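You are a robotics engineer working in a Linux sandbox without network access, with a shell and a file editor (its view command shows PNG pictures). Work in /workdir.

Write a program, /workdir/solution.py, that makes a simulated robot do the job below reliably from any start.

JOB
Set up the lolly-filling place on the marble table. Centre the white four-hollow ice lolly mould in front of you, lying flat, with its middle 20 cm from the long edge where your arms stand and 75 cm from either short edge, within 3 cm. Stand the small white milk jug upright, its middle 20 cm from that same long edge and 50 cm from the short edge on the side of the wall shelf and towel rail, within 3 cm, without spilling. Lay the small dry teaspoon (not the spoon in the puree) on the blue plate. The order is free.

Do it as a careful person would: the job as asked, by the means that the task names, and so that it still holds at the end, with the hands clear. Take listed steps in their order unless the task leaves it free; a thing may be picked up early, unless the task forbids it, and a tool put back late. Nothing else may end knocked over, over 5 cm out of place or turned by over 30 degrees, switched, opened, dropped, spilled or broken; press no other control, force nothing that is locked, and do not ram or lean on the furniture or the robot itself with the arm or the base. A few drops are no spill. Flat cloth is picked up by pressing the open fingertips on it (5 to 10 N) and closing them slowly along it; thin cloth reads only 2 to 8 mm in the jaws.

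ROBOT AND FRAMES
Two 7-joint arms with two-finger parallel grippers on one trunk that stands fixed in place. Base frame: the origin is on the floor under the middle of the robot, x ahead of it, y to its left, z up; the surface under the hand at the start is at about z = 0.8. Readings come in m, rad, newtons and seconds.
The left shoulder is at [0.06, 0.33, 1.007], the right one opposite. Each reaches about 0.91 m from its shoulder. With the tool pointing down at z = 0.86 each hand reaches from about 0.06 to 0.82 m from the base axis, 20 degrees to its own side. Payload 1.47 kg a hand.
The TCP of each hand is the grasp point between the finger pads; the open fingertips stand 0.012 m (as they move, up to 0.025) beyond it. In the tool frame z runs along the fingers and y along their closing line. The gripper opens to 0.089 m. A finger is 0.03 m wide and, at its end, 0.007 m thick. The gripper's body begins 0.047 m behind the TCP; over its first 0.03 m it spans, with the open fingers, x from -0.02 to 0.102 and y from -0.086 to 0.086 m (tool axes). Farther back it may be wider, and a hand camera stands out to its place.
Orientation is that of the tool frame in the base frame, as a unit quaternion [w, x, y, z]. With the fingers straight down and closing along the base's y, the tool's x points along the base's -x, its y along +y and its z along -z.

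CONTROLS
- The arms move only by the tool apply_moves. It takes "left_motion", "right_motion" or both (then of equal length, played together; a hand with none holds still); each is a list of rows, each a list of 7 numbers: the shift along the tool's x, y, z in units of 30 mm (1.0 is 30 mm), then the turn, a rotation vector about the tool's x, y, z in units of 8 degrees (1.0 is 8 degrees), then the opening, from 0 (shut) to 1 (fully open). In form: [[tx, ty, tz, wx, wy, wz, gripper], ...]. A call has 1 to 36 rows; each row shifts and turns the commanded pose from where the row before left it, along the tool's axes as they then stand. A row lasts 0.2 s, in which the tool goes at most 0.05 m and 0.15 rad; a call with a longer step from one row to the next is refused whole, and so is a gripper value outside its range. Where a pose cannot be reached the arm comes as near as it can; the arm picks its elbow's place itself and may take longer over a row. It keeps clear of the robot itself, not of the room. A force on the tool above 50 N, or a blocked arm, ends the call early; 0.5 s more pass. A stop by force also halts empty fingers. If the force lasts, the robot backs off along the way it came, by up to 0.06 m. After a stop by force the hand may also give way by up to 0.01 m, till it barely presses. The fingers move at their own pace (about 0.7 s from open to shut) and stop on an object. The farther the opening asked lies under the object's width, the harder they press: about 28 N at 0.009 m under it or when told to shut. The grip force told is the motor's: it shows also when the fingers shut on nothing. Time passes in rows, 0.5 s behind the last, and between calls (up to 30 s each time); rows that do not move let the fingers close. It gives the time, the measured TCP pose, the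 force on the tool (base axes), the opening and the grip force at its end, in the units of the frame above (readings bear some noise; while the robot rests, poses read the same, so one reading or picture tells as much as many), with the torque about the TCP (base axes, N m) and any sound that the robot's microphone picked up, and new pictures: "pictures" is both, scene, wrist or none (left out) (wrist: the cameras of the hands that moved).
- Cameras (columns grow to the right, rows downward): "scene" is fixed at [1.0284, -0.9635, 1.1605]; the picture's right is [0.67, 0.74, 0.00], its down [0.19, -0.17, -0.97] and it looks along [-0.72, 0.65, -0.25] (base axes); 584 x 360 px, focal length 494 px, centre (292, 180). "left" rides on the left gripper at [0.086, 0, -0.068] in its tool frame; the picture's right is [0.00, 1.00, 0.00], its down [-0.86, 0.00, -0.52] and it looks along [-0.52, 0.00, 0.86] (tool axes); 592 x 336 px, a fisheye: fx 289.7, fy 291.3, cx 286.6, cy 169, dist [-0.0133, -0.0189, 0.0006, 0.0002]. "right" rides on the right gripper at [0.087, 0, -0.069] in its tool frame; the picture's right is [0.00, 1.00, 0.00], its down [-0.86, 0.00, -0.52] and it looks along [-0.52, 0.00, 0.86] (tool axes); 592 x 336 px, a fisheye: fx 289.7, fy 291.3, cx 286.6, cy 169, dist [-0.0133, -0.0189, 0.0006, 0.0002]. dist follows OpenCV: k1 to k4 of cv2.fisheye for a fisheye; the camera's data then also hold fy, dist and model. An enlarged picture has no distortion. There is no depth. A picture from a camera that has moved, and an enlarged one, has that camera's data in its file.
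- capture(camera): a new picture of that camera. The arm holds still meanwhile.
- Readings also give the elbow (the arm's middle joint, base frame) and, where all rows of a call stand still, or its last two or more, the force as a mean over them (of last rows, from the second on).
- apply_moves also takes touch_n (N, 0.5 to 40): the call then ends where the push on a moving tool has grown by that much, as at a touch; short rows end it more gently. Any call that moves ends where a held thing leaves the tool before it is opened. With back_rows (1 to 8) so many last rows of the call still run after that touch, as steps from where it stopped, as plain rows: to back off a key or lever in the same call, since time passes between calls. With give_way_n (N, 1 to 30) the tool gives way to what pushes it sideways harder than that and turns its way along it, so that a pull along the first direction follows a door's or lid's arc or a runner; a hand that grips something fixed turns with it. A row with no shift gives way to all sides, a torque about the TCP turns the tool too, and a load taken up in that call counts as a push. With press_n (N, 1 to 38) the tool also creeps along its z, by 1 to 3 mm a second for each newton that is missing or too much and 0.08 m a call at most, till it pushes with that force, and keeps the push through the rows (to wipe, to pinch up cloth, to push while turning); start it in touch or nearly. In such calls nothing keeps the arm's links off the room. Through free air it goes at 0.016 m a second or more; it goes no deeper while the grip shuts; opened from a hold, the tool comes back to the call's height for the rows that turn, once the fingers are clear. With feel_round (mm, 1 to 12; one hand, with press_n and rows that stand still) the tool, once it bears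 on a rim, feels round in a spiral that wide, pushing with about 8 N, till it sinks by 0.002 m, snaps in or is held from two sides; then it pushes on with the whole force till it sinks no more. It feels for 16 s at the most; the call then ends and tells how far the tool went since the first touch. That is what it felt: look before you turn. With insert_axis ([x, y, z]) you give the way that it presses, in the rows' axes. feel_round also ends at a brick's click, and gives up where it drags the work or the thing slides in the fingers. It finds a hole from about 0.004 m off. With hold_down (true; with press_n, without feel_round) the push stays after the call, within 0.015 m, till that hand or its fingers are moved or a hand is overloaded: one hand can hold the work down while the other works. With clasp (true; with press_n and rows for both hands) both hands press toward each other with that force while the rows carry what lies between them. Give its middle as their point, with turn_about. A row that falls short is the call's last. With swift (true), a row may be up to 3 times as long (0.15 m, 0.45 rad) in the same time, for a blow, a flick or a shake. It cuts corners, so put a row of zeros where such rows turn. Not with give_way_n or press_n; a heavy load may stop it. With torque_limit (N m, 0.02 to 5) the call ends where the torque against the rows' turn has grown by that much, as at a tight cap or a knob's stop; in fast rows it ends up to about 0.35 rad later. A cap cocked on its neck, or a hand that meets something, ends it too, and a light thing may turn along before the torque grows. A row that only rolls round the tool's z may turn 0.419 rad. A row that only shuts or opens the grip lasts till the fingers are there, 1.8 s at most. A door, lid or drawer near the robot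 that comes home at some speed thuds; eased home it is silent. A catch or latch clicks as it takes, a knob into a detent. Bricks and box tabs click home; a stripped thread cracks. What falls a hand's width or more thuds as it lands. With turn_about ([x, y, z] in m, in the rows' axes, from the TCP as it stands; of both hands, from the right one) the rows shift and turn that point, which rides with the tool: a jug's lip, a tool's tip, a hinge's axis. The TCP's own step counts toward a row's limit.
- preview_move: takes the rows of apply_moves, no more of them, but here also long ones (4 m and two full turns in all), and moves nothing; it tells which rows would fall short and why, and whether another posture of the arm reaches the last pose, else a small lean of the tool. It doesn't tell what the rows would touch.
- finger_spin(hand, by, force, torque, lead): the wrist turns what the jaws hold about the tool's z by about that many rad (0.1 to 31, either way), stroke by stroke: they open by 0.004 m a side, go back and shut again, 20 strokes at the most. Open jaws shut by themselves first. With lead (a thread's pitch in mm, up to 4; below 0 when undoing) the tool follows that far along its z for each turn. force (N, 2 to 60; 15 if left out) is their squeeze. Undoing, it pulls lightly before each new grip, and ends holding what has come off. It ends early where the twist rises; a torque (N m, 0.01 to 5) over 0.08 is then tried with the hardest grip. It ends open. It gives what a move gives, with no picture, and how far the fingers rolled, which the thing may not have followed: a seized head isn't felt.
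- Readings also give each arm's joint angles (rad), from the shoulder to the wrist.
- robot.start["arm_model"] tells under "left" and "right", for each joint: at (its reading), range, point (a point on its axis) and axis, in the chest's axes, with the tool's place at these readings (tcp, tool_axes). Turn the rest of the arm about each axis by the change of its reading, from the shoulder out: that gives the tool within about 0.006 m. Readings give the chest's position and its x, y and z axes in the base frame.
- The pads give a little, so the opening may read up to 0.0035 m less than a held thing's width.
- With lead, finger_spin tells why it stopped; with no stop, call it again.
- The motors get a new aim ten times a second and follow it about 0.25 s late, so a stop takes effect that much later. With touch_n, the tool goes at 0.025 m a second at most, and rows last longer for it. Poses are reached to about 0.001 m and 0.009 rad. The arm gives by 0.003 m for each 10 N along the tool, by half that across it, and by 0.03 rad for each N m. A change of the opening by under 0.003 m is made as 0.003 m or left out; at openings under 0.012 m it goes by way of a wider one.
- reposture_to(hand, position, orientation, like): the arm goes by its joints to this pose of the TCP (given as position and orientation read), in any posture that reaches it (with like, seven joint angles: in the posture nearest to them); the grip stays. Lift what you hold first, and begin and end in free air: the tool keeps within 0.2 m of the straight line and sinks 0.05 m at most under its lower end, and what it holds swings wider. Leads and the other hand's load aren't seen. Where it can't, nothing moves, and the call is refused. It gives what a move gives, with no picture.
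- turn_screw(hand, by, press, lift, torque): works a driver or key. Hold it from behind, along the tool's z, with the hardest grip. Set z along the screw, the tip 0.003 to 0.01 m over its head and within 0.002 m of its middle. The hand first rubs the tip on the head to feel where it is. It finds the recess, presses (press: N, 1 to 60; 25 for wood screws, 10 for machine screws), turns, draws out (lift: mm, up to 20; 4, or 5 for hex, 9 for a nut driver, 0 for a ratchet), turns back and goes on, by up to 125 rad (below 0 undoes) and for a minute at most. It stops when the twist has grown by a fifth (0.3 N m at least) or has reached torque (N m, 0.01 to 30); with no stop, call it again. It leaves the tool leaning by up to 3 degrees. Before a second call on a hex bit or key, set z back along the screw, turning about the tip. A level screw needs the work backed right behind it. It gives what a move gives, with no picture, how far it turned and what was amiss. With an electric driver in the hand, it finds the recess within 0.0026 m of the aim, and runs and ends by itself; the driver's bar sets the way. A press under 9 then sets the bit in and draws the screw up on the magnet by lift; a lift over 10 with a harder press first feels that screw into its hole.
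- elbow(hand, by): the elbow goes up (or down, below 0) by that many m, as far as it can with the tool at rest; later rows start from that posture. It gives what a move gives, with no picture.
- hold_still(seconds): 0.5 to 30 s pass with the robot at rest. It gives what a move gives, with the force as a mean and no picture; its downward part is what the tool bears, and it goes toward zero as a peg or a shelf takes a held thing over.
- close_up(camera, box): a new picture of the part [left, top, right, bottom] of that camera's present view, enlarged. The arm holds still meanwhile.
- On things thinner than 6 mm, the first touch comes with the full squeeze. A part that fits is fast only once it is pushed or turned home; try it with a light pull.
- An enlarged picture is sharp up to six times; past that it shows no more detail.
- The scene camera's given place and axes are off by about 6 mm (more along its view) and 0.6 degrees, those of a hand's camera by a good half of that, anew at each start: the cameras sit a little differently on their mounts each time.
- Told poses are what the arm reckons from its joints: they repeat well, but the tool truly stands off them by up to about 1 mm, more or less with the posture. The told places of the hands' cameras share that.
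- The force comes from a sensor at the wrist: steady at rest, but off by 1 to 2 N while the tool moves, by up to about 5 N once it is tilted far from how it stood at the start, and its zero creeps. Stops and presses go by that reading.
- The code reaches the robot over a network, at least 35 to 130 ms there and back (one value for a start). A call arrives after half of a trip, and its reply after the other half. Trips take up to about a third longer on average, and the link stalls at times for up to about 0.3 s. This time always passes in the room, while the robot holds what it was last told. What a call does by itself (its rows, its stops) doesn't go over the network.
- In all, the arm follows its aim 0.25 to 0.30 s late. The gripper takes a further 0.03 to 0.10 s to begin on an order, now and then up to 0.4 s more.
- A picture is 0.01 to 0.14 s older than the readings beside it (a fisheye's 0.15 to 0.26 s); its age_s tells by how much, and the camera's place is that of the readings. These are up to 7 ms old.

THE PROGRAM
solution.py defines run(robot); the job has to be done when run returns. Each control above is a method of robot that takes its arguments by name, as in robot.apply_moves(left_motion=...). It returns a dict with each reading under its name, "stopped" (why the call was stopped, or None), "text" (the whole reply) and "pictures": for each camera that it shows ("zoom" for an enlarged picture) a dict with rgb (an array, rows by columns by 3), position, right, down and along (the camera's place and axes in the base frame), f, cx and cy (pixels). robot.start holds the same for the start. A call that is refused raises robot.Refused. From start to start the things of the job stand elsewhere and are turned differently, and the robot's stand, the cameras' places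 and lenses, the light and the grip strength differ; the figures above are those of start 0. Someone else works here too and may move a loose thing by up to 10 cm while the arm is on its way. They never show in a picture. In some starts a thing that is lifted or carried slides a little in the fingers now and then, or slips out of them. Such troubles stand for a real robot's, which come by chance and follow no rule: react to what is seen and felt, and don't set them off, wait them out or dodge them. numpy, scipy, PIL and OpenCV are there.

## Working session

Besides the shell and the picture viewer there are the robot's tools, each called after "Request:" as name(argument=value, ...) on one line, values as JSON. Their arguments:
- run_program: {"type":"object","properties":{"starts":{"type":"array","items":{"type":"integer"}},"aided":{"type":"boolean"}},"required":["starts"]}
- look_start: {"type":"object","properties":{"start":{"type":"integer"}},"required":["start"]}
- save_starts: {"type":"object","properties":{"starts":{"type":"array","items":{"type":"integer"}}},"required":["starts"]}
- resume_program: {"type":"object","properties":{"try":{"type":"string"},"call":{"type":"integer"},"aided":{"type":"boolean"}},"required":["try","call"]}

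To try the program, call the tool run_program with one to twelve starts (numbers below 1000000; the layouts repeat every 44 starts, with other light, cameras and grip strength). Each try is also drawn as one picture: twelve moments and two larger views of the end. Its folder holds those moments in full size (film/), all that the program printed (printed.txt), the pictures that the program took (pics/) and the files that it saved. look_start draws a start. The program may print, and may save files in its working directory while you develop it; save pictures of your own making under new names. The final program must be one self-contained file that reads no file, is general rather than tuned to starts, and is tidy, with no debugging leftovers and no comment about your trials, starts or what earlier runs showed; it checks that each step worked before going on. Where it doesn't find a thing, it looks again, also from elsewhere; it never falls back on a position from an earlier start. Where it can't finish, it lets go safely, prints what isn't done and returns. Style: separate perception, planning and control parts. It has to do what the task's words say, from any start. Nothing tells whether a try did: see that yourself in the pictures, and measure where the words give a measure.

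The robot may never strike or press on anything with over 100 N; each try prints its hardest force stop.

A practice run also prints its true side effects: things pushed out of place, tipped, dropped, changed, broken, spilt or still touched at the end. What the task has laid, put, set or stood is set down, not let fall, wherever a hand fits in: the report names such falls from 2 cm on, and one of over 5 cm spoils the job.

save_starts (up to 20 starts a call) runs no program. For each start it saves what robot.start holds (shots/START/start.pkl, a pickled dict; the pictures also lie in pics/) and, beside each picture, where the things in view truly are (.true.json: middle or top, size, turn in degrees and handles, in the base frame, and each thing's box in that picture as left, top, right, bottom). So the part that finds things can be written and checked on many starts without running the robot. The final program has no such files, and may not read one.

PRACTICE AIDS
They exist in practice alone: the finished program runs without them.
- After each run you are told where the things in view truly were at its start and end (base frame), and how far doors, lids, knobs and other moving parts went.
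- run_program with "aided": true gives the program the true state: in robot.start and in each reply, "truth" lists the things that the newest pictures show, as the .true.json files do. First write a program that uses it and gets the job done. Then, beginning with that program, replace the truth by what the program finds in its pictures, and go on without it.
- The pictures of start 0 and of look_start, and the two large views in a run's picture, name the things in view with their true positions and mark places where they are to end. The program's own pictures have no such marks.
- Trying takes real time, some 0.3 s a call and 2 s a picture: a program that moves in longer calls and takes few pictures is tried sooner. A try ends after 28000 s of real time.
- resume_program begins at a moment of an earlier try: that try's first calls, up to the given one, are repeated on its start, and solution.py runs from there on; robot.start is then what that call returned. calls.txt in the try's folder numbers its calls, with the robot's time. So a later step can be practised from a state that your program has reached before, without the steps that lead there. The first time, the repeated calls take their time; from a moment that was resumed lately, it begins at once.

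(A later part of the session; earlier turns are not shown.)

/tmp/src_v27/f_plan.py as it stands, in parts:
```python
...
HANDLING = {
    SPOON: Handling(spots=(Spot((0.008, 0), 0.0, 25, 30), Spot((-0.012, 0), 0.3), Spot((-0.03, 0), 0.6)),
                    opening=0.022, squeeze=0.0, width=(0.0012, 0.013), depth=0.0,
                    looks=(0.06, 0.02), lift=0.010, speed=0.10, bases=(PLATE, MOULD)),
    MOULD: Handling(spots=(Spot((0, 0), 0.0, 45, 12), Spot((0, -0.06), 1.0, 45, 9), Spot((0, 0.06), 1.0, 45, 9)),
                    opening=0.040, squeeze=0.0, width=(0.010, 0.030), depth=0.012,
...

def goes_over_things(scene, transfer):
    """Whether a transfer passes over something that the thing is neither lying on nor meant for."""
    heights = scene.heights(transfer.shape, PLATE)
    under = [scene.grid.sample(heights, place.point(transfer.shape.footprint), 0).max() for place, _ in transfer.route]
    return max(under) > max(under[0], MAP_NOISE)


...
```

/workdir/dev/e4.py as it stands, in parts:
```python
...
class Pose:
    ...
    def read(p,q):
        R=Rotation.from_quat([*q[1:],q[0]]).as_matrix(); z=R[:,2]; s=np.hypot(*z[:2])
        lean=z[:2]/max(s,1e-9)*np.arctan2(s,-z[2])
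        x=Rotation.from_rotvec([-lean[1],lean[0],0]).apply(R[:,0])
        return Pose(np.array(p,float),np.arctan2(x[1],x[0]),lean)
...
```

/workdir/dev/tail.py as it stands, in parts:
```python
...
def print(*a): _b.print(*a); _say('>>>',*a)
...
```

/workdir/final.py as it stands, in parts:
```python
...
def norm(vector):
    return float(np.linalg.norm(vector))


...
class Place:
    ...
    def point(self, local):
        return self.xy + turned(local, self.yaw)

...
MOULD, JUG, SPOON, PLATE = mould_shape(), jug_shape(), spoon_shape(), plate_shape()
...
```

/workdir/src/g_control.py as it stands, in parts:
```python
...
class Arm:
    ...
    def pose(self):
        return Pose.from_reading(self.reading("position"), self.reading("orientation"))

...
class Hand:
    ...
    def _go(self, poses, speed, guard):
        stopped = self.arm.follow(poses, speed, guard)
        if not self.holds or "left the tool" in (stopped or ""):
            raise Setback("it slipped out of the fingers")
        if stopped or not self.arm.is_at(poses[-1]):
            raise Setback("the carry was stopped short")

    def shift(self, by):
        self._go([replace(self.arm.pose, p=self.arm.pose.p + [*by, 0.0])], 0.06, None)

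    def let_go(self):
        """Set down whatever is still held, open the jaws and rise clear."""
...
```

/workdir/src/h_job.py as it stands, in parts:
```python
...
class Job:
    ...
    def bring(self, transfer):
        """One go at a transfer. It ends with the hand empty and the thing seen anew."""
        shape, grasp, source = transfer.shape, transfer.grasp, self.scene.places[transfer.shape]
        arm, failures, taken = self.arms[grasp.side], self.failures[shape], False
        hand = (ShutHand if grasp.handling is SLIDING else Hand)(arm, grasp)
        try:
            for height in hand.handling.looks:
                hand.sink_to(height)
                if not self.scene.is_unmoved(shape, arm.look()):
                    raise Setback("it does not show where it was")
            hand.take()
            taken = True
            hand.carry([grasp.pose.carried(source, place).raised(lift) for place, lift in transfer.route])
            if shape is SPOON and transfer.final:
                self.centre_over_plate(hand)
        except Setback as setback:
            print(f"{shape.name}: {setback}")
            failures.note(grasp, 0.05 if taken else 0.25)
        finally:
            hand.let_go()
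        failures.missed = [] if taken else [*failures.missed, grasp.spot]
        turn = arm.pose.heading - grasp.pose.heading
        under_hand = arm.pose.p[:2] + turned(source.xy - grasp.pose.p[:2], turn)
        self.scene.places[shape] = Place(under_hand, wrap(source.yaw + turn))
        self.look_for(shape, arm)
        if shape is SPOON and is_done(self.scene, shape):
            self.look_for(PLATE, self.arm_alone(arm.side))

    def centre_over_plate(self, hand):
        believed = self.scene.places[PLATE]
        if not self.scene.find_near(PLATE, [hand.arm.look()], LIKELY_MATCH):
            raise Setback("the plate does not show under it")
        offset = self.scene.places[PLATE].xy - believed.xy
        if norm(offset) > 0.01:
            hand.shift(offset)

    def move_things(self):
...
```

```bash
cd /workdir && ls runs/027_start27; cat runs/027_start27/printed.txt | head; cat > dev/moved.py <<'EOF'
import glob,re,numpy as np,os
for f in sorted(glob.glob('runs/*/trace.txt')):
    last={}; out=[]; n=0; gripped=False
    for l in open(f):
        if l.startswith('grip 0.0 ') or l.startswith('grip 0.05 '): gripped=True
        m=re.match(r'\s+match (\w+) (\d+) True \(.*?array\(\[\s*([-\d.]+)\s*,\s*([-\d.]+)\s*\]\)',l)
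        if m:
            k=m.group(1); p=np.array([float(m.group(3)),float(m.group(4))])
            if k in last and np.linalg.norm(p-last[k])>0.015 and (k=='plate' or not gripped): out.append(f'{k}:{np.linalg.norm(p-last[k]):.3f}')
            last[k]=p
        if l.startswith('== end of go'): gripped=False
    print(f.split('/')[1],out)
EOF
python3 dev/moved.py
```

```text
calls.txt
film
film.png
pics
printed.txt
solution.py
trace.txt
The mould, the jug and the teaspoon are in place.
005_start1 []
005_start10 []
005_start2 []
005_start23 []
005_start28 []
005_start5 []
006_start12 []
006_start13 []
006_start21 []
006_start3 []
006_start6 []
006_start7 []
007_start3 ['teaspoon:0.074']
008_start5 []
009_start0 []
009_start10 []
009_start12 []
009_start2 []
009_start21 []
009_start23 []
010_start1 ['teaspoon:0.072']
010_start10 ['teaspoon:0.084']
010_start13 []
010_start4 []
010_start6 []
010_start7 ['teaspoon:0.085']
010_start8 []
010_start9 ['teaspoon:0.067']
013_start11 []
013_start14 []
013_start15 ['teaspoon:0.085']
013_start16 []
013_start17 ['mould:0.072']
013_start18 []
013_start19 []
013_start20 []
013_start22 []
013_start24 []
013_start25 []
013_start26 []
014_start45 []
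014_start46 ['teaspoon:0.071']
014_start54 []
014_start65 ['teaspoon:0.139', 'teaspoon:0.139']
014_start74 []
014_start75 []
015_start49 []
015_start50 []
015_start57 []
015_start67 ['teaspoon:0.088']
015_start89 ['teaspoon:0.057']
015_start98 ['teaspoon:0.061', 'teaspoon:0.172', 'teaspoon:0.023', 'teaspoon:0.184', 'teaspoon:0.016', 'teaspoon:0.048', 'teaspoon:0.047', 'teaspoon:0.048', 'teaspoon:0.047', 'teaspoon:0.046', 'teaspoon:0.048', 'teaspoon:0.049', 'teaspoon:0.048', 'teaspoon:0.047', 'teaspoon:0.119', 'teaspoon:0.461', 'teaspoon:0.345', 'teaspoon:0.346', 'teaspoon:0.352']
016_start98 ['teaspoon:0.284', 'teaspoon:0.024', 'teaspoon:0.184', 'teaspoon:0.192', 'teaspoon:0.192', 'teaspoon:0.174', 'teaspoon:0.188']
017_start44 []
017_start51 []
017_start58 ['teaspoon:0.064']
017_start60 ['teaspoon:0.094']
018_start58 ['teaspoon:0.033']
019_start51 ['teaspoon:0.032']
020_start47 ['teaspoon:0.079']
020_start52 ['teaspoon:0.028', 'plate:0.037', 'plate:0.095', 'plate:0.057']
020_start56 ['teaspoon:0.076', 'teaspoon:0.038', 'teaspoon:0.039']
020_start62 ['teaspoon:0.016', 'teaspoon:0.017', 'teaspoon:0.016', 'teaspoon:0.018', 'teaspoon:0.033', 'teaspoon:0.018', 'teaspoon:0.019', 'teaspoon:0.018', 'teaspoon:0.019', 'teaspoon:0.019', 'teaspoon:0.019', 'teaspoon:0.019', 'teaspoon:0.019', 'teaspoon:0.018', 'teaspoon:0.018']
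020_start68 ['teaspoon:0.016', 'teaspoon:0.016', 'teaspoon:0.042']
020_start70 ['teaspoon:0.047', 'teaspoon:0.039']
021_start52 ['teaspoon:0.047']
022_start62 []
023_start100 ['teaspoon:0.041', 'teaspoon:0.033']
023_start103 ['teaspoon:0.043']
023_start107 ['teaspoon:0.056', 'teaspoon:0.036', 'teaspoon:0.028']
023_start112 ['teaspoon:0.059']
023_start91 ['teaspoon:0.088', 'teaspoon:0.034', 'teaspoon:0.046']
023_start93 ['teaspoon:0.033', 'teaspoon:0.024']
024_start93 []
025_start93 []
026_start93 []
027_start27 []
027_start29 []
027_start30 []
027_start31 []
027_start53 []
027_start63 ['teaspoon:0.062']
027_start72 []
027_start99 ['teaspoon:0.063']
028_start137 ['teaspoon:0.035', 'teaspoon:0.030']
028_start151 ['teaspoon:0.035', 'teaspoon:0.040']
028_start156 ['teaspoon:0.020']
028_start93 ['plate:0.113', 'plate:0.104', 'teaspoon:0.035']
```

```bash
cd /workdir && python3 - <<'EOF'
import re
p='src/f_plan.py'; s=open(p).read()
s=s.replace('''def goes_over_things(scene, transfer):''','''def way_out(scene):
    """The shift that gets a teaspoon lying close beside the plate out from under its rim; lifted from
    there, it would catch on the plate and take it along."""
    spoon, plate = scene.places[SPOON], scene.places[PLATE]
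    nearest = min(spoon.point(SPOON.footprint) - plate.xy, key=norm)
    if norm(spoon.xy - plate.xy) < PLATE.radius or norm(nearest) < PLATE.radius - 0.025:
        return np.zeros(2)
    return nearest * max((PLATE.radius + 0.014) / norm(nearest) - 1, 0.0)


def goes_over_things(scene, transfer):''')
open(p,'w').write(s)
p='src/g_control.py'; s=open(p).read()
s=s.replace('''    def shift(self, by):
        self._go([replace(self.arm.pose, p=self.arm.pose.p + [*by, 0.0])], 0.06, None)
''','''    def shift(self, by):
        if norm(by) > 0.005:
            self._go([replace(self.arm.pose, p=self.arm.pose.p + [*by, 0.0])], 0.06, None)
''')
open(p,'w').write(s)
p='src/h_job.py'; s=open(p).read()
s=s.replace('''            taken = True
''','''            taken = True
            if grasp.handling is HANDLING[SPOON]:
                hand.shift(way_out(self.scene))
''')
s=s.replace('''        offset = self.scene.places[PLATE].xy - believed.xy
        if norm(offset) > 0.01:
            hand.shift(offset)
''','''        hand.shift(self.scene.places[PLATE].xy - believed.xy)
''')
open(p,'w').write(s)
EOF
bash dev/build.sh tail; grep -n " 2[5-7][0-9]\.[0-9]" runs/028_start93/calls.txt | cut -c1-150 | head -40
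```

```text
1434 solution.py
115:115 253.3 s apply_moves
116:116 253.4 s capture
117:117 256.8 s apply_moves
118:118 256.9 s capture
119:119 260.0 s apply_moves
120:120 260.1 s capture
121:121 268.1 s apply_moves
122:122 268.1 s capture
123:123 270.8 s apply_moves
124:124 270.9 s capture
125:125 273.9 s apply_moves
126:126 274.0 s capture
127:127 277.6 s apply_moves
128:128 278.4 s apply_moves
```

Request:
resume_program(try="028_start93", call=122, aided=true)

```text
start 93: the program ran to its end; ended at 505 s after 100 calls; force stops 0; side effects: none; picture: runs/029_start93/film.png
truly, at the start (base frame, m): milk jug middle [0.3, -0.268, 0.85], turned -90.0 degrees; marble table top [0.6, 0.15, 0.8], turned -90.0 degrees; teaspoon middle [0.65, -0.1, 0.807], turned -90.0 degrees; dessert plate top [0.38, 0.43, 0.806], turned -90.0 degrees; ice lolly mould middle [0.604, 0.078, 0.813], turned -137.0 degrees; lolly stick middle [0.514, -0.235, 0.821], turned -87.0 degrees; lolly stick middle [0.534, -0.235, 0.821], turned -92.0 degrees; lolly stick middle [0.555, -0.235, 0.821], turned -88.0 degrees; saucer middle [0.545, -0.235, 0.81], turned -90.0 degrees; lolly stick middle [0.576, -0.235, 0.821], turned -94.0 degrees; side plate middle [0.38, 0.43, 0.81], turned -90.0 degrees; spoon middle [0.619, 0.346, 0.857], turned -50.0 degrees; bowl middle [0.652, 0.307, 0.837], turned -90.0 degrees; silicone spatula middle [0.57, -0.47, 0.806], turned -8.0 degrees
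truly, at the end (base frame, m): milk jug middle [0.376, -0.11, 0.85], turned -89.0 degrees; marble table top [0.6, 0.15, 0.8], turned -90.0 degrees; teaspoon middle [0.381, 0.431, 0.813], turned 51.0 degrees; dessert plate top [0.38, 0.43, 0.806], turned -90.0 degrees; ice lolly mould middle [0.366, 0.151, 0.813], turned -90.0 degrees; dial middle [0.52, 0.62, 0.848], turned to 0.0 degrees (shut 0.0, open 355.0); side plate middle [0.38, 0.43, 0.81], turned -90.0 degrees; kitchen timer middle [0.52, 0.62, 0.817], turned -102.0 degrees; banana middle [0.5, 0.78, 0.819], turned -78.0 degrees; silicone spatula middle [0.57, -0.47, 0.806], turned -8.0 degrees
truly, parts that move: dial turns from 0 (shut) to 355 (open) degrees: 0 at the start, 0 to 0 on the way, 0 at the end
teaspoon: it slipped out of the fingers
The mould, the jug and the teaspoon are in place.
```

```bash
cd /workdir && grep -n -m1 -A60 "PLAN teaspoon" runs/029_start93/trace.txt | grep -v cand | cut -c1-200
```

```text
36:PLAN teaspoon ('left', 0.0, (-0.03, 0), array([0., 0.]), 'floor', 0.0, np.False_, 0.63, True, 1.56, array([0.3809, 0.43  ]), 34, np.float64(0.03000000000000002))
37-left to [0.3709 0.2952 0.965 ] v 0.2 t None err [-0.0005 -0.0007  0.0001]  [-0.3, -0.7, -0.3] 0.022 q7 0.684 elb 1.2851 [-0.046, 0.3349] 347.7 
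38-  look 13 left
40-  match teaspoon 1 True (0.57, array([0.3957, 0.3111]), 33, 0.0)
41-left to [0.3705 0.2947 0.885 ] v 0.08 t None err [ 0.0005  0.0002 -0.0001]  [-0.2, -0.8, -0.2] 0.022 q7 0.674 elb 1.2951 [-0.0141, 0.3331] 350.5 
42-  look 14 left
44-  unmoved True
45-left to [0.3705 0.2947 0.845 ] v 0.025 t 4.0 err [-0.0004 -0.0006  0.0004]  [0.0, -0.3, 0.0] 0.022 q7 0.668 elb 1.301 [0.013, 0.3311] 353.7 
46-  look 15 left
48-  unmoved True
49-left to [0.3701 0.2941 0.82  ] v 0.008 t 3.0 err [0.0001 0.     0.0053] stopped in row 15 (left hand): the force on the tool changed [-0.1, -0.4, 0.2] 0.022 q7 0.67 elb 1.3031 [0.0309, 0.3289] 357.
50-left to [0.3702 0.2941 0.8263] v 0.01 t None err [-0.0002 -0.0003 -0.0001]  [0.2, -0.4, 0.2] 0.022 q7 0.67 elb 1.303 [0.0299, 0.3288] 358.3 
51-grip 0.0 0.0068 [-2.5, 0.1, 8.7]
52-left to [0.3829 0.2773 0.83  ] v 0.06 t None err [-0.0017  0.0048  0.0019] stopped in row 4 (left hand): the held thing left the tool;  [-1.2, -0.6, 2.2] 0.0 q7 0.709 elb 1.3041 [0.038, 0.3282] 361
53->>> teaspoon: it slipped out of the fingers
54-grip 0.022 0.022 [-1.2, 0.1, 3.6]
55-left to [0.3818 0.2822 0.965 ] v 0.08 t None err [-0.0003 -0.0001 -0.0017]  [-0.1, -0.4, -0.1] 0.022 q7 0.698 elb 1.2889 [-0.0349, 0.3341] 366.5 
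56-  look 16 left
58-  match teaspoon 1 True (0.58, array([0.4172, 0.2876]), 37, 0.0)
59-== end of go
60-PLAN teaspoon ('left', 3.1, (0.008, 0), array([0., 0.]), 'floor', 0.0, np.False_, 0.12, True, 1.18, array([0.3809, 0.43  ]), 52, np.float64(0.03000000000000002))
61-left to [0.4236 0.2924 0.965 ] v 0.2 t None err [-0.      0.0002  0.0005]  [-0.2, -0.3, 0.0] 0.022 q7 -2.238 elb 1.296 [0.0181, 0.3872] 373.8 
62-  look 17 left
64-  match teaspoon 1 True (0.62, array([0.4174, 0.2884]), 35, 0.0)
65-left to [0.424 0.293 0.885] v 0.08 t None err [ 0.0002  0.0001 -0.0001]  [0.1, -0.7, -0.3] 0.022 q7 -2.292 elb 1.302 [0.0491, 0.3691] 376.6 
66-  look 18 left
68-  unmoved True
69-left to [0.424 0.293 0.845] v 0.025 t 4.0 err [ 0.0002 -0.0001  0.0004]  [-0.4, -0.6, 0.1] 0.022 q7 -2.327 elb 1.3029 [0.073, 0.3531] 379.7 
70-  look 19 left
72-  unmoved True
73-left to [0.4242 0.2929 0.82  ] v 0.008 t 3.0 err [ 0.0001 -0.0002  0.0051] stopped in row 15 (left hand): the force on the tool changed [-0.1, -0.5, 0.3] 0.022 q7 -2.354 elb 1.3031 [0.0879, 0.343] 
74-left to [0.4243 0.2927 0.8261] v 0.01 t None err [ 0.0001 -0.0003  0.0002]  [-0.2, -0.3, 0.1] 0.022 q7 -2.353 elb 1.303 [0.087, 0.3439] 384.3 
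75-grip 0.0 0.0064 [-0.2, -0.3, 0.0]
76-left to [0.4245 0.2924 0.855 ] v 0.03 t None err [-0.0005  0.0006 -0.0001]  [0.1, -0.7, -0.3] 0.0064 q7 -2.316 elb 1.303 [0.0658, 0.357] 388.3 
77-left to [0.3858 0.4363 0.855 ] v 0.1 t None err [ 0.0002  0.     -0.0005]  [-0.2, -0.7, -0.5] 0.0064 q7 -2.337 elb 1.2989 [0.025, 0.379] 391.1 
78-  look 20 left
80-  match plate 1 True (0.7, array([0.379 , 0.4312]), 176, 0.0)
81-left to [0.386  0.4363 0.819 ] v 0.008 t 3.5 err [ 0.     -0.0001  0.0133] stopped in row 17 (left hand): the force on the tool changed [-0.1, -0.6, 0.1] 0.0064 q7 -2.363 elb 1.301 [0.0441, 0.373] 
82-grip 0.022 0.022 [-0.1, -0.7, -0.1]
83-left to [0.386  0.4362 0.965 ] v 0.08 t None err [0.0006 0.     0.0003]  [-0.5, -0.8, 0.0] 0.022 q7 -2.295 elb 1.284 [-0.0299, 0.39] 400.0 
84-  look 21 left
86-  match teaspoon 1 True (0.71, array([0.3793, 0.4321]), 51, 0.007)
87-  look 22 left
89-  match plate 1 True (0.87, array([0.3795, 0.4308]), -179, 0.0)
90-== end of go
91-PLAN mould ('left', 0.0, (0, 0), array([0., 0.]), 'floor', 0.0, np.False_, 0.02, True, 0.46, array([0.386, 0.15 ]), 0, np.float64(0.014))
92-left to [0.6168 0.0656 0.9759] v 0.2 t None err [-0.      0.0003  0.0002]  [-0.2, -0.6, -0.4] 0.04 q7 -0.426 elb 1.235 [0.226, 0.2349] 405.2 
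93-  look 23 left
95-  match mould 1 True (0.61, array([0.6182, 0.0634]), -47, 0.0)
96-left to [0.6182 0.0634 0.9059] v 0.08 t None err [0.0009 0.0002 0.0008]  [-0.6, -0.9, 0.1] 0.04 q7 -0.443 elb 1.227 [0.2311, 0.2261] 408.0 
```

```bash
cd /workdir && python3 - <<'EOF'
p='src/g_control.py'; s=open(p).read()
s=s.replace('''    def shift(self, by):
        if norm(by) > 0.005:
            self._go([replace(self.arm.pose, p=self.arm.pose.p + [*by, 0.0])], 0.06, None)
''','''    def shift(self, by, rise=0.0):
        if norm(by) > 0.005:
            self._go([replace(self.arm.pose, p=self.arm.pose.p + [*by, rise])], 0.06, None)
''')
open(p,'w').write(s)
p='src/h_job.py'; s=open(p).read()
s=s.replace('hand.shift(way_out(self.scene))','hand.shift(way_out(self.scene), rise=0.005)')
open(p,'w').write(s)
EOF
bash dev/build.sh tail x_rim
```

```text
1487 solution.py
```

Request:
run_program(starts=[93,96,104,110,140,145], aided=true)

```text
start 93: the program ran to its end; ended at 479 s after 226 calls; force stops 0; side effects: teaspoon was let fall 2 cm into its place; picture: runs/030_start93/film.png
truly, at the start (base frame, m): milk jug middle [0.3, -0.268, 0.85], turned -90.0 degrees; marble table top [0.6, 0.15, 0.8], turned -90.0 degrees; teaspoon middle [0.65, -0.1, 0.807], turned -90.0 degrees; dessert plate top [0.38, 0.43, 0.806], turned -90.0 degrees; ice lolly mould middle [0.604, 0.078, 0.813], turned -137.0 degrees; lolly stick middle [0.514, -0.235, 0.821], turned -87.0 degrees; lolly stick middle [0.534, -0.235, 0.821], turned -92.0 degrees; lolly stick middle [0.555, -0.235, 0.821], turned -88.0 degrees; saucer middle [0.545, -0.235, 0.81], turned -90.0 degrees; lolly stick middle [0.576, -0.235, 0.821], turned -94.0 degrees; side plate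 middle [0.38, 0.43, 0.81], turned -90.0 degrees; spoon middle [0.619, 0.346, 0.857], turned -50.0 degrees; bowl middle [0.652, 0.307, 0.837], turned -90.0 degrees; silicone spatula middle [0.57, -0.47, 0.806], turned -8.0 degrees
truly, at the end (base frame, m): milk jug middle [0.3, -0.268, 0.85], turned -90.0 degrees; marble table top [0.6, 0.15, 0.8], turned -90.0 degrees; teaspoon middle [0.378, 0.432, 0.814], turned -55.0 degrees; dessert plate top [0.38, 0.43, 0.806], turned -90.0 degrees; ice lolly mould middle [0.604, 0.078, 0.813], turned -137.0 degrees; dial middle [0.52, 0.62, 0.848], turned to 0.0 degrees (shut 0.0, open 355.0); side plate middle [0.38, 0.43, 0.81], turned -90.0 degrees; kitchen timer middle [0.52, 0.62, 0.817], turned -102.0 degrees; banana middle [0.5, 0.78, 0.819], turned -78.0 degrees; silicone spatula middle [0.57, -0.47, 0.806], turned -8.0 degrees
truly, parts that move: dial turns from 0 (shut) to 355 (open) degrees: 0 at the start, 0 to 0 on the way, 0 at the end
DROP at [-0.0083  0.0895] 0.09 radial 69 lift 0.03
  truth ([0.393, 0.339, 0.82], -18.0) belief (array([0.3898, 0.3399]), -18, np.float64(0.62), 0.007)
teaspoon: the jaws closed to 0 mm, which is not its width
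episode 0 done True goes 3
DROP at [-0.0049  0.1048] 0.105 radial 94 lift 0.033
  truth ([0.381, 0.311, 0.807], -9.0) belief (array([0.3768, 0.3129]), -8, np.float64(0.72), 0.0)
teaspoon: the jaws closed to 0 mm, which is not its width
teaspoon: the jaws closed to 0 mm, which is not its width
episode 1 done True goes 4
DROP at [0.0496 0.1003] 0.112 radial 66 lift 0.033
  truth ([0.317, 0.342, 0.807], -57.0) belief (array([0.3164, 0.3453]), -58, np.float64(0.51), 0.0)
teaspoon: the jaws closed to 0 mm, which is not its width
teaspoon: not made out from above, looking from other sides
teaspoon: the jaws closed to 0 mm, which is not its width
teaspoon: not made out from above, looking from other sides
episode 2 done True goes 4
no target
DROP at [-0.0026  0.001 ] 0.003 radial 144 lift 0.033
  truth ([0.378, 0.432, 0.814], -55.0) belief (array([0.3754, 0.4344]), -55, np.float64(0.69), 0.007)
episode 3 done True goes 0

start 96: the program ran to its end; ended at 758 s after 354 calls; force stops 0; side effects: teaspoon was let fall 3 cm into its place; picture: runs/030_start96/film.png
truly, at the start (base frame, m): milk jug middle [0.35, -0.418, 0.85], turned -90.0 degrees; marble table top [0.65, 0.0, 0.8], turned -90.0 degrees; teaspoon middle [0.7, -0.25, 0.807], turned -90.0 degrees; dessert plate top [0.43, 0.28, 0.806], turned -90.0 degrees; ice lolly mould middle [0.654, -0.072, 0.813], turned -137.0 degrees; side plate middle [0.43, 0.28, 0.81], turned -90.0 degrees; lolly stick middle [0.564, -0.385, 0.821], turned -87.0 degrees; lolly stick middle [0.584, -0.385, 0.821], turned -92.0 degrees; lolly stick middle [0.605, -0.385, 0.821], turned -88.0 degrees; saucer middle [0.595, -0.385, 0.81], turned -90.0 degrees; spoon middle [0.669, 0.196, 0.857], turned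 -50.0 degrees; lolly stick middle [0.626, -0.385, 0.821], turned -94.0 degrees; bowl middle [0.702, 0.157, 0.837], turned -90.0 degrees
truly, at the end (base frame, m): milk jug middle [0.35, -0.418, 0.85], turned -90.0 degrees; marble table top [0.65, 0.0, 0.8], turned -90.0 degrees; teaspoon middle [0.428, 0.283, 0.813], turned -149.0 degrees; dessert plate top [0.43, 0.281, 0.806], turned -90.0 degrees; ice lolly mould middle [0.654, -0.072, 0.813], turned -137.0 degrees; banana middle [0.55, 0.63, 0.819], turned -78.0 degrees; dial middle [0.57, 0.47, 0.848], turned to 0.0 degrees (shut 0.0, open 355.0); kitchen timer middle [0.57, 0.47, 0.817], turned -102.0 degrees; lolly stick middle [0.564, -0.385, 0.821], turned -87.0 degrees; lolly stick middle [0.584, -0.385, 0.821], turned -92.0 degrees; side plate middle [0.43, 0.281, 0.81], turned -90.0 degrees; lolly stick middle [0.605, -0.385, 0.821], turned -88.0 degrees; saucer middle [0.595, -0.385, 0.81], turned -90.0 degrees; silicone spatula middle [0.62, -0.62, 0.806], turned -8.0 degrees
truly, parts that move: dial turns from 0 (shut) to 355 (open) degrees: 0 at the start, 0 to 0 on the way, 0 at the end; kitchen scale tare button slides from 0 (shut) to 2 (open) mm: -0 at the start, -0 to -0 on the way, -0 at the end
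teaspoon: it does not show where it was
DROP at [0.0096 0.0879] 0.088 radial -84 lift 0.03
  truth ([0.418, 0.18, 0.807], 179.0) belief (array([0.4211, 0.1814]), 178, np.float64(0.6), 0.007)
teaspoon: the jaws closed to 0 mm, which is not its width
teaspoon: the jaws closed to 0 mm, which is not its width
teaspoon: not made out from above, looking from other sides
teaspoon: not made out from above, looking from other sides
episode 0 done True goes 7
DROP at [0.0483 0.0995] 0.111 radial -98 lift 0.033
  truth ([0.381, 0.174, 0.807], 148.0) belief (array([0.38  , 0.1751]), 148, np.float64(0.54), 0.0)
teaspoon: the jaws closed to 0 mm, which is not its width
teaspoon: the jaws closed to 0 mm, which is not its width
episode 1 done True goes 4
DROP at [-0.0632  0.0904] 0.11 radial -104 lift 0.033
teaspoon: not made out from above, looking from other sides
  truth ([0.495, 0.187, 0.807], -165.0) belief (array([0.4952, 0.189 ]), -166, np.float64(0.5), 0.0)
teaspoon: the jaws closed to 0 mm, which is not its width
teaspoon: not made out from above, looking from other sides
teaspoon: not made out from above, looking from other sides
teaspoon: the jaws closed to 0 mm, which is not its width
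teaspoon: not made out from above, looking from other sides
teaspoon: the jaws closed to 0 mm, which is not its width
teaspoon: not made out from above, looking from other sides
teaspoon: the jaws closed to 0 mm, which is not its width
teaspoon: not made out from above, looking from other sides
teaspoon: the jaws closed to 0 mm, which is not its width
teaspoon: not made out from above, looking from other sides
episode 2 done True goes 7
no target
DROP at [-0.0027 -0.0002] 0.003 radial 30 lift 0.033
  truth ([0.428, 0.283, 0.813], -149.0) belief (array([0.4278, 0.2848]), -147, np.float64(0.65), 0.007)
episode 3 done True goes 0

start 104: the program ran to its end; ended at 1219 s after 564 calls; force stops 0; side effects: none; picture: runs/030_start104/film.png
truly, at the start (base frame, m): milk jug middle [0.35, -0.368, 0.85], turned -90.0 degrees; marble table top [0.65, 0.05, 0.8], turned -90.0 degrees; teaspoon middle [0.7, -0.2, 0.807], turned -90.0 degrees; dessert plate top [0.43, 0.33, 0.806], turned -90.0 degrees; ice lolly mould middle [0.654, -0.022, 0.813], turned -137.0 degrees; lolly stick middle [0.564, -0.335, 0.821], turned -87.0 degrees; side plate middle [0.43, 0.33, 0.81], turned -90.0 degrees; spoon middle [0.669, 0.246, 0.857], turned -50.0 degrees; lolly stick middle [0.584, -0.335, 0.821], turned -92.0 degrees; bowl middle [0.702, 0.207, 0.837], turned -90.0 degrees; lolly stick middle [0.605, -0.335, 0.821], turned -88.0 degrees; saucer middle [0.595, -0.335, 0.81], turned -90.0 degrees; lolly stick middle [0.626, -0.335, 0.821], turned -94.0 degrees
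truly, at the end (base frame, m): milk jug middle [0.35, -0.368, 0.85], turned -90.0 degrees; marble table top [0.65, 0.05, 0.8], turned -90.0 degrees; teaspoon middle [0.525, 0.249, 0.807], turned -169.0 degrees; dessert plate top [0.43, 0.33, 0.806], turned -90.0 degrees; ice lolly mould middle [0.654, -0.022, 0.813], turned -137.0 degrees; dial middle [0.57, 0.52, 0.848], turned to 0.0 degrees (shut 0.0, open 355.0); banana middle [0.55, 0.68, 0.819], turned -78.0 degrees; kitchen timer middle [0.57, 0.52, 0.817], turned -102.0 degrees; side plate middle [0.43, 0.33, 0.81], turned -90.0 degrees; silicone spatula middle [0.62, -0.57, 0.806], turned -8.0 degrees; lolly stick middle [0.564, -0.335, 0.821], turned -87.0 degrees
truly, parts that move: dial turns from 0 (shut) to 355 (open) degrees: 0 at the start, 0 to 0 on the way, 0 at the end; kitchen scale tare button slides from 0 (shut) to 2 (open) mm: -0 at the start, -0 to -0 on the way, -0 at the end
0756] 0.115 radial -112 lift 0.033
  truth ([0.522, 0.247, 0.807], -152.0) belief (array([0.5232, 0.249 ]), -151, np.float64(0.74), 0.0)
teaspoon: it slipped out of the fingers
teaspoon: not made out from above, looking from other sides
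teaspoon: the jaws closed to 0 mm, which is not its width
teaspoon: not made out from above, looking from other sides
teaspoon: the jaws closed to 0 mm, which is not its width
teaspoon: the jaws closed to 0 mm, which is not its width
teaspoon: not made out from above, looking from other sides
teaspoon: the jaws closed to 0 mm, which is not its width
teaspoon: not made out from above, looking from other sides
teaspoon: the jaws closed to 0 mm, which is not its width
teaspoon: the jaws closed to 0 mm, which is not its width
teaspoon: not made out from above, looking from other sides
teaspoon: the jaws closed to 0 mm, which is not its width
teaspoon: not made out from above, looking from other sides
teaspoon: the jaws closed to 0 mm, which is not its width
teaspoon: the jaws closed to 0 mm, which is not its width
teaspoon: not made out from above, looking from other sides
teaspoon: the jaws closed to 0 mm, which is not its width
teaspoon: not made out from above, looking from other sides
teaspoon: the jaws closed to 0 mm, which is not its width
teaspoon: the jaws closed to 0 mm, which is not its width
teaspoon: not made out from above, looking from other sides
teaspoon: the jaws closed to 0 mm, which is not its width
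teaspoon: not made out from above, looking from other sides
teaspoon: the jaws closed to 0 mm, which is not its width
teaspoon: the jaws closed to 0 mm, which is not its width
teaspoon: not made out from above, looking from other sides
teaspoon: the jaws closed to 0 mm, which is not its width
teaspoon: not made out from above, looking from other sides
teaspoon: the jaws closed to 0 mm, which is not its width
teaspoon: the jaws closed to 0 mm, which is not its width
teaspoon: not made out from above, looking from other sides
teaspoon: the jaws closed to 0 mm, which is not its width
teaspoon: not made out from above, looking from other sides
teaspoon: the jaws closed to 0 mm, which is not its width
teaspoon: the jaws closed to 0 mm, which is not its width
teaspoon: not made out from above, looking from other sides
teaspoon: the jaws closed to 0 mm, which is not its width
teaspoon: not made out from above, looking from other sides
teaspoon: the jaws closed to 0 mm, which is not its width
episode 2 done False goes 23

start 110: the program ran to its end; ended at 606 s after 256 calls; force stops 0; side effects: none; picture: runs/030_start110/film.png
truly, at the start (base frame, m): milk jug middle [0.35, -0.468, 0.85], turned -90.0 degrees; marble table top [0.65, -0.05, 0.8], turned -90.0 degrees; teaspoon middle [0.7, -0.3, 0.807], turned -90.0 degrees; dessert plate top [0.43, 0.23, 0.806], turned -90.0 degrees; ice lolly mould middle [0.654, -0.122, 0.813], turned -137.0 degrees; side plate middle [0.43, 0.23, 0.81], turned -90.0 degrees; spoon middle [0.669, 0.146, 0.857], turned -50.0 degrees; bowl middle [0.702, 0.107, 0.837], turned -90.0 degrees; dial middle [0.57, 0.42, 0.848], turned to 0.0 degrees (shut 0.0, open 355.0); kitchen timer middle [0.57, 0.42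, 0.817], turned -102.0 degrees; lettuce middle [0.858, 0.069, 0.844], turned -90.0 degrees
truly, at the end (base frame, m): milk jug middle [0.35, -0.468, 0.85], turned -90.0 degrees; marble table top [0.65, -0.05, 0.8], turned -90.0 degrees; teaspoon middle [0.431, 0.222, 0.815], turned 145.0 degrees; dessert plate top [0.43, 0.231, 0.806], turned -91.0 degrees; ice lolly mould middle [0.654, -0.122, 0.813], turned -137.0 degrees; banana middle [0.55, 0.58, 0.819], turned -78.0 degrees; dial middle [0.57, 0.42, 0.848], turned to 0.0 degrees (shut 0.0, open 355.0); lolly stick middle [0.564, -0.435, 0.821], turned -87.0 degrees; lolly stick middle [0.584, -0.435, 0.821], turned -92.0 degrees; kitchen timer middle [0.57, 0.42, 0.817], turned -102.0 degrees; lolly stick middle [0.605, -0.435, 0.821], turned -88.0 degrees; saucer middle [0.595, -0.435, 0.81], turned -90.0 degrees; lolly stick middle [0.626, -0.435, 0.821], turned -94.0 degrees; silicone spatula middle [0.62, -0.67, 0.806], turned -8.0 degrees
truly, parts that move: dial turns from 0 (shut) to 355 (open) degrees: 0 at the start, 0 to 0 on the way, 0 at the end; linen drawer slides from 0 (shut) to 340 (open) mm: 0 at the start, 0 to 0 on the way, 0 at the end; kitchen scale tare button slides from 0 (shut) to 2 (open) mm: -0 at the start, -0 to -0 on the way, -0 at the end
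DROP at [-0.003   0.1069] 0.107 radial -109 lift 0.03
teaspoon: not made out from above, looking from other sides
  truth ([0.438, 0.125, 0.807], 176.0) belief (array([0.4392, 0.1259]), 175, np.float64(0.47), 0.0)
teaspoon: not made out from above, looking from other sides
teaspoon: the jaws closed to 0 mm, which is not its width
teaspoon: not made out from above, looking from other sides
teaspoon: not made out from above, looking from other sides
teaspoon: the jaws closed to 0 mm, which is not its width
teaspoon: not made out from above, looking from other sides
teaspoon: not made out from above, looking from other sides
teaspoon: not made out from above, looking from other sides
teaspoon: not made out from above, looking from other sides
episode 0 done True goes 5
DROP at [ 0.029  -0.1018] 0.106 radial -78 lift 0.033
  truth ([0.46, 0.123, 0.807], -149.0) belief (array([0.4603, 0.1217]), -148, np.float64(0.59), 0.0)
teaspoon: it does not show where it was
episode 1 done True goes 2
DROP at [-0.0221  0.1147] 0.117 radial -120 lift 0.033
  truth ([0.475, 0.115, 0.807], 176.0) belief (array([0.4781, 0.1124]), 177, np.float64(0.68), 0.0)
episode 2 done True goes 1
no target
DROP at [-0.0033 -0.0066] 0.007 radial -100 lift 0.033
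teaspoon: it slipped out of the fingers
  truth ([0.431, 0.222, 0.815], 145.0) belief (array([0.4314, 0.22  ]), 146, np.float64(0.7), 0.007)
episode 3 done True goes 0

start 140: the program ran to its end; ended at 672 s after 302 calls; force stops 0; side effects: teaspoon was let fall 3 cm into its place; picture: runs/030_start140/film.png
truly, at the start (base frame, m): milk jug middle [0.35, -0.418, 0.85], turned -90.0 degrees; marble table top [0.65, 0.0, 0.8], turned -90.0 degrees; teaspoon middle [0.7, -0.25, 0.807], turned -90.0 degrees; dessert plate top [0.43, 0.28, 0.806], turned -90.0 degrees; ice lolly mould middle [0.654, -0.072, 0.813], turned -137.0 degrees; lolly stick middle [0.564, -0.385, 0.821], turned -87.0 degrees; lolly stick middle [0.584, -0.385, 0.821], turned -92.0 degrees; lolly stick middle [0.605, -0.385, 0.821], turned -88.0 degrees; saucer middle [0.595, -0.385, 0.81], turned -90.0 degrees; lolly stick middle [0.626, -0.385, 0.821], turned -94.0 degrees; side plate middle [0.43, 0.28, 0.81], turned -90.0 degrees; spoon middle [0.669, 0.196, 0.857], turned -50.0 degrees; bowl middle [0.702, 0.157, 0.837], turned -90.0 degrees; silicone spatula middle [0.62, -0.62, 0.806], turned -8.0 degrees
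truly, at the end (base frame, m): milk jug middle [0.35, -0.418, 0.85], turned -90.0 degrees; marble table top [0.65, 0.0, 0.8], turned -90.0 degrees; teaspoon middle [0.429, 0.28, 0.813], turned 153.0 degrees; dessert plate top [0.43, 0.28, 0.806], turned -90.0 degrees; ice lolly mould middle [0.654, -0.072, 0.813], turned -137.0 degrees; banana middle [0.55, 0.63, 0.819], turned -78.0 degrees; dial middle [0.57, 0.47, 0.848], turned to 0.0 degrees (shut 0.0, open 355.0); kitchen timer middle [0.57, 0.47, 0.817], turned -102.0 degrees; lolly stick middle [0.564, -0.385, 0.821], turned -87.0 degrees; lolly stick middle [0.584, -0.385, 0.821], turned -92.0 degrees; side plate middle [0.43, 0.28, 0.81], turned -90.0 degrees; lolly stick middle [0.605, -0.385, 0.821], turned -88.0 degrees; saucer middle [0.595, -0.385, 0.81], turned -90.0 degrees; silicone spatula middle [0.62, -0.62, 0.806], turned -8.0 degrees
truly, parts that move: dial turns from 0 (shut) to 355 (open) degrees: 0 at the start, 0 to 0 on the way, 0 at the end; kitchen scale tare button slides from 0 (shut) to 2 (open) mm: -0 at the start, -0 to -0 on the way, -0 at the end
DROP at [ 0.0032 -0.108 ] 0.108 radial -108 lift 0.03
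  truth ([0.43, 0.163, 0.807], 176.0) belief (array([0.4316, 0.1629]), 177, np.float64(0.69), 0.0)
teaspoon: the jaws closed to 0 mm, which is not its width
teaspoon: the jaws closed to 0 mm, which is not its width
episode 0 done True goes 6
DROP at [ 0.0065 -0.1193] 0.119 radial -112 lift 0.033
  truth ([0.436, 0.162, 0.807], 180.0) belief (array([0.4372, 0.1618]), 180, np.float64(0.71), 0.0)
teaspoon: the jaws closed to 0 mm, which is not its width
teaspoon: the jaws closed to 0 mm, which is not its width
episode 1 done True goes 4
DROP at [-0.0212 -0.0986] 0.101 radial -80 lift 0.033
teaspoon: not made out from above, looking from other sides
  truth ([0.414, 0.177, 0.807], 163.0) belief (array([0.4145, 0.177 ]), 162, np.float64(0.43), 0.0)
teaspoon: not made out from above, looking from other sides
teaspoon: the jaws closed to 0 mm, which is not its width
teaspoon: not made out from above, looking from other sides
teaspoon: not made out from above, looking from other sides
teaspoon: the jaws closed to 0 mm, which is not its width
teaspoon: not made out from above, looking from other sides
teaspoon: not made out from above, looking from other sides
teaspoon: not made out from above, looking from other sides
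episode 2 done True goes 4
no target
DROP at [-0.0012  0.0002] 0.001 radial -19 lift 0.033
  truth ([0.429, 0.28, 0.813], 153.0) belief (array([0.4299, 0.2794]), 153, np.float64(0.72), 0.007)
episode 3 done True goes 0

start 145: the program ran to its end; ended at 356 s after 157 calls; force stops 0; side effects: teaspoon was let fall 2 cm into its place; picture: runs/030_start145/film.png
truly, at the start (base frame, m): milk jug middle [0.3, -0.468, 0.85], turned -90.0 degrees; marble table top [0.6, -0.05, 0.8], turned -90.0 degrees; teaspoon middle [0.65, -0.3, 0.807], turned -90.0 degrees; dessert plate top [0.38, 0.23, 0.806], turned -90.0 degrees; ice lolly mould middle [0.604, -0.122, 0.813], turned -137.0 degrees; spoon middle [0.619, 0.146, 0.857], turned -50.0 degrees; bowl middle [0.652, 0.107, 0.837], turned -90.0 degrees; side plate middle [0.38, 0.23, 0.81], turned -90.0 degrees; lettuce middle [0.808, 0.069, 0.844], turned -90.0 degrees; lolly stick middle [0.514, -0.435, 0.821], turned -87.0 degrees; silicone spatula middle [0.57, -0.67, 0.806], turned -8.0 degrees; lolly stick middle [0.534, -0.435, 0.821], turned -92.0 degrees; saucer middle [0.545, -0.435, 0.81], turned -90.0 degrees; lolly stick middle [0.555, -0.435, 0.821], turned -88.0 degrees
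truly, at the end (base frame, m): milk jug middle [0.3, -0.468, 0.85], turned -90.0 degrees; marble table top [0.6, -0.05, 0.8], turned -90.0 degrees; teaspoon middle [0.379, 0.229, 0.813], turned -5.0 degrees; dessert plate top [0.38, 0.23, 0.806], turned -90.0 degrees; ice lolly mould middle [0.604, -0.122, 0.813], turned -137.0 degrees; banana middle [0.5, 0.58, 0.819], turned -78.0 degrees; dial middle [0.52, 0.42, 0.848], turned to 0.0 degrees (shut 0.0, open 355.0); lolly stick middle [0.514, -0.435, 0.821], turned -87.0 degrees; lolly stick middle [0.534, -0.435, 0.821], turned -92.0 degrees; kitchen timer middle [0.52, 0.42, 0.817], turned -102.0 degrees; lolly stick middle [0.555, -0.435, 0.821], turned -88.0 degrees; saucer middle [0.545, -0.435, 0.81], turned -90.0 degrees; lolly stick middle [0.576, -0.435, 0.821], turned -94.0 degrees; silicone spatula middle [0.57, -0.67, 0.806], turned -8.0 degrees
truly, parts that move: dial turns from 0 (shut) to 355 (open) degrees: 0 at the start, 0 to 0 on the way, 0 at the end; kitchen scale tare button slides from 0 (shut) to 2 (open) mm: -0 at the start, -0 to -0 on the way, -0 at the end
DROP at [-0.0068  0.0876] 0.088 radial -111 lift 0.03
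  truth ([0.391, 0.141, 0.819], 136.0) belief (array([0.3901, 0.142 ]), 135, np.float64(0.73), 0.007)
teaspoon: the jaws closed to 0 mm, which is not its width
episode 0 done True goes 3
DROP at [ 0.0612 -0.0856] 0.105 radial 89 lift 0.033
teaspoon: it slipped out of the fingers
  truth ([0.38, 0.222, 0.815], 115.0) belief (array([0.3796, 0.2188]), 116, np.float64(0.65), 0.007)
episode 1 done True goes 0
DROP at [ 0.028  -0.1073] 0.111 radial 103 lift 0.033
  truth ([0.403, 0.126, 0.807], 13.0) belief (array([0.4039, 0.1266]), 13, np.float64(0.72), 0.0)
teaspoon: it does not show where it was
teaspoon: not made out from above, looking from other sides
episode 2 done True goes 2
no target
DROP at [-0.0008 -0.0001] 0.001 radial 165 lift 0.033
  truth ([0.379, 0.229, 0.813], -5.0) belief (array([0.3765, 0.2279]), -5, np.float64(0.71), 0.007)
episode 3 done True goes 0
```

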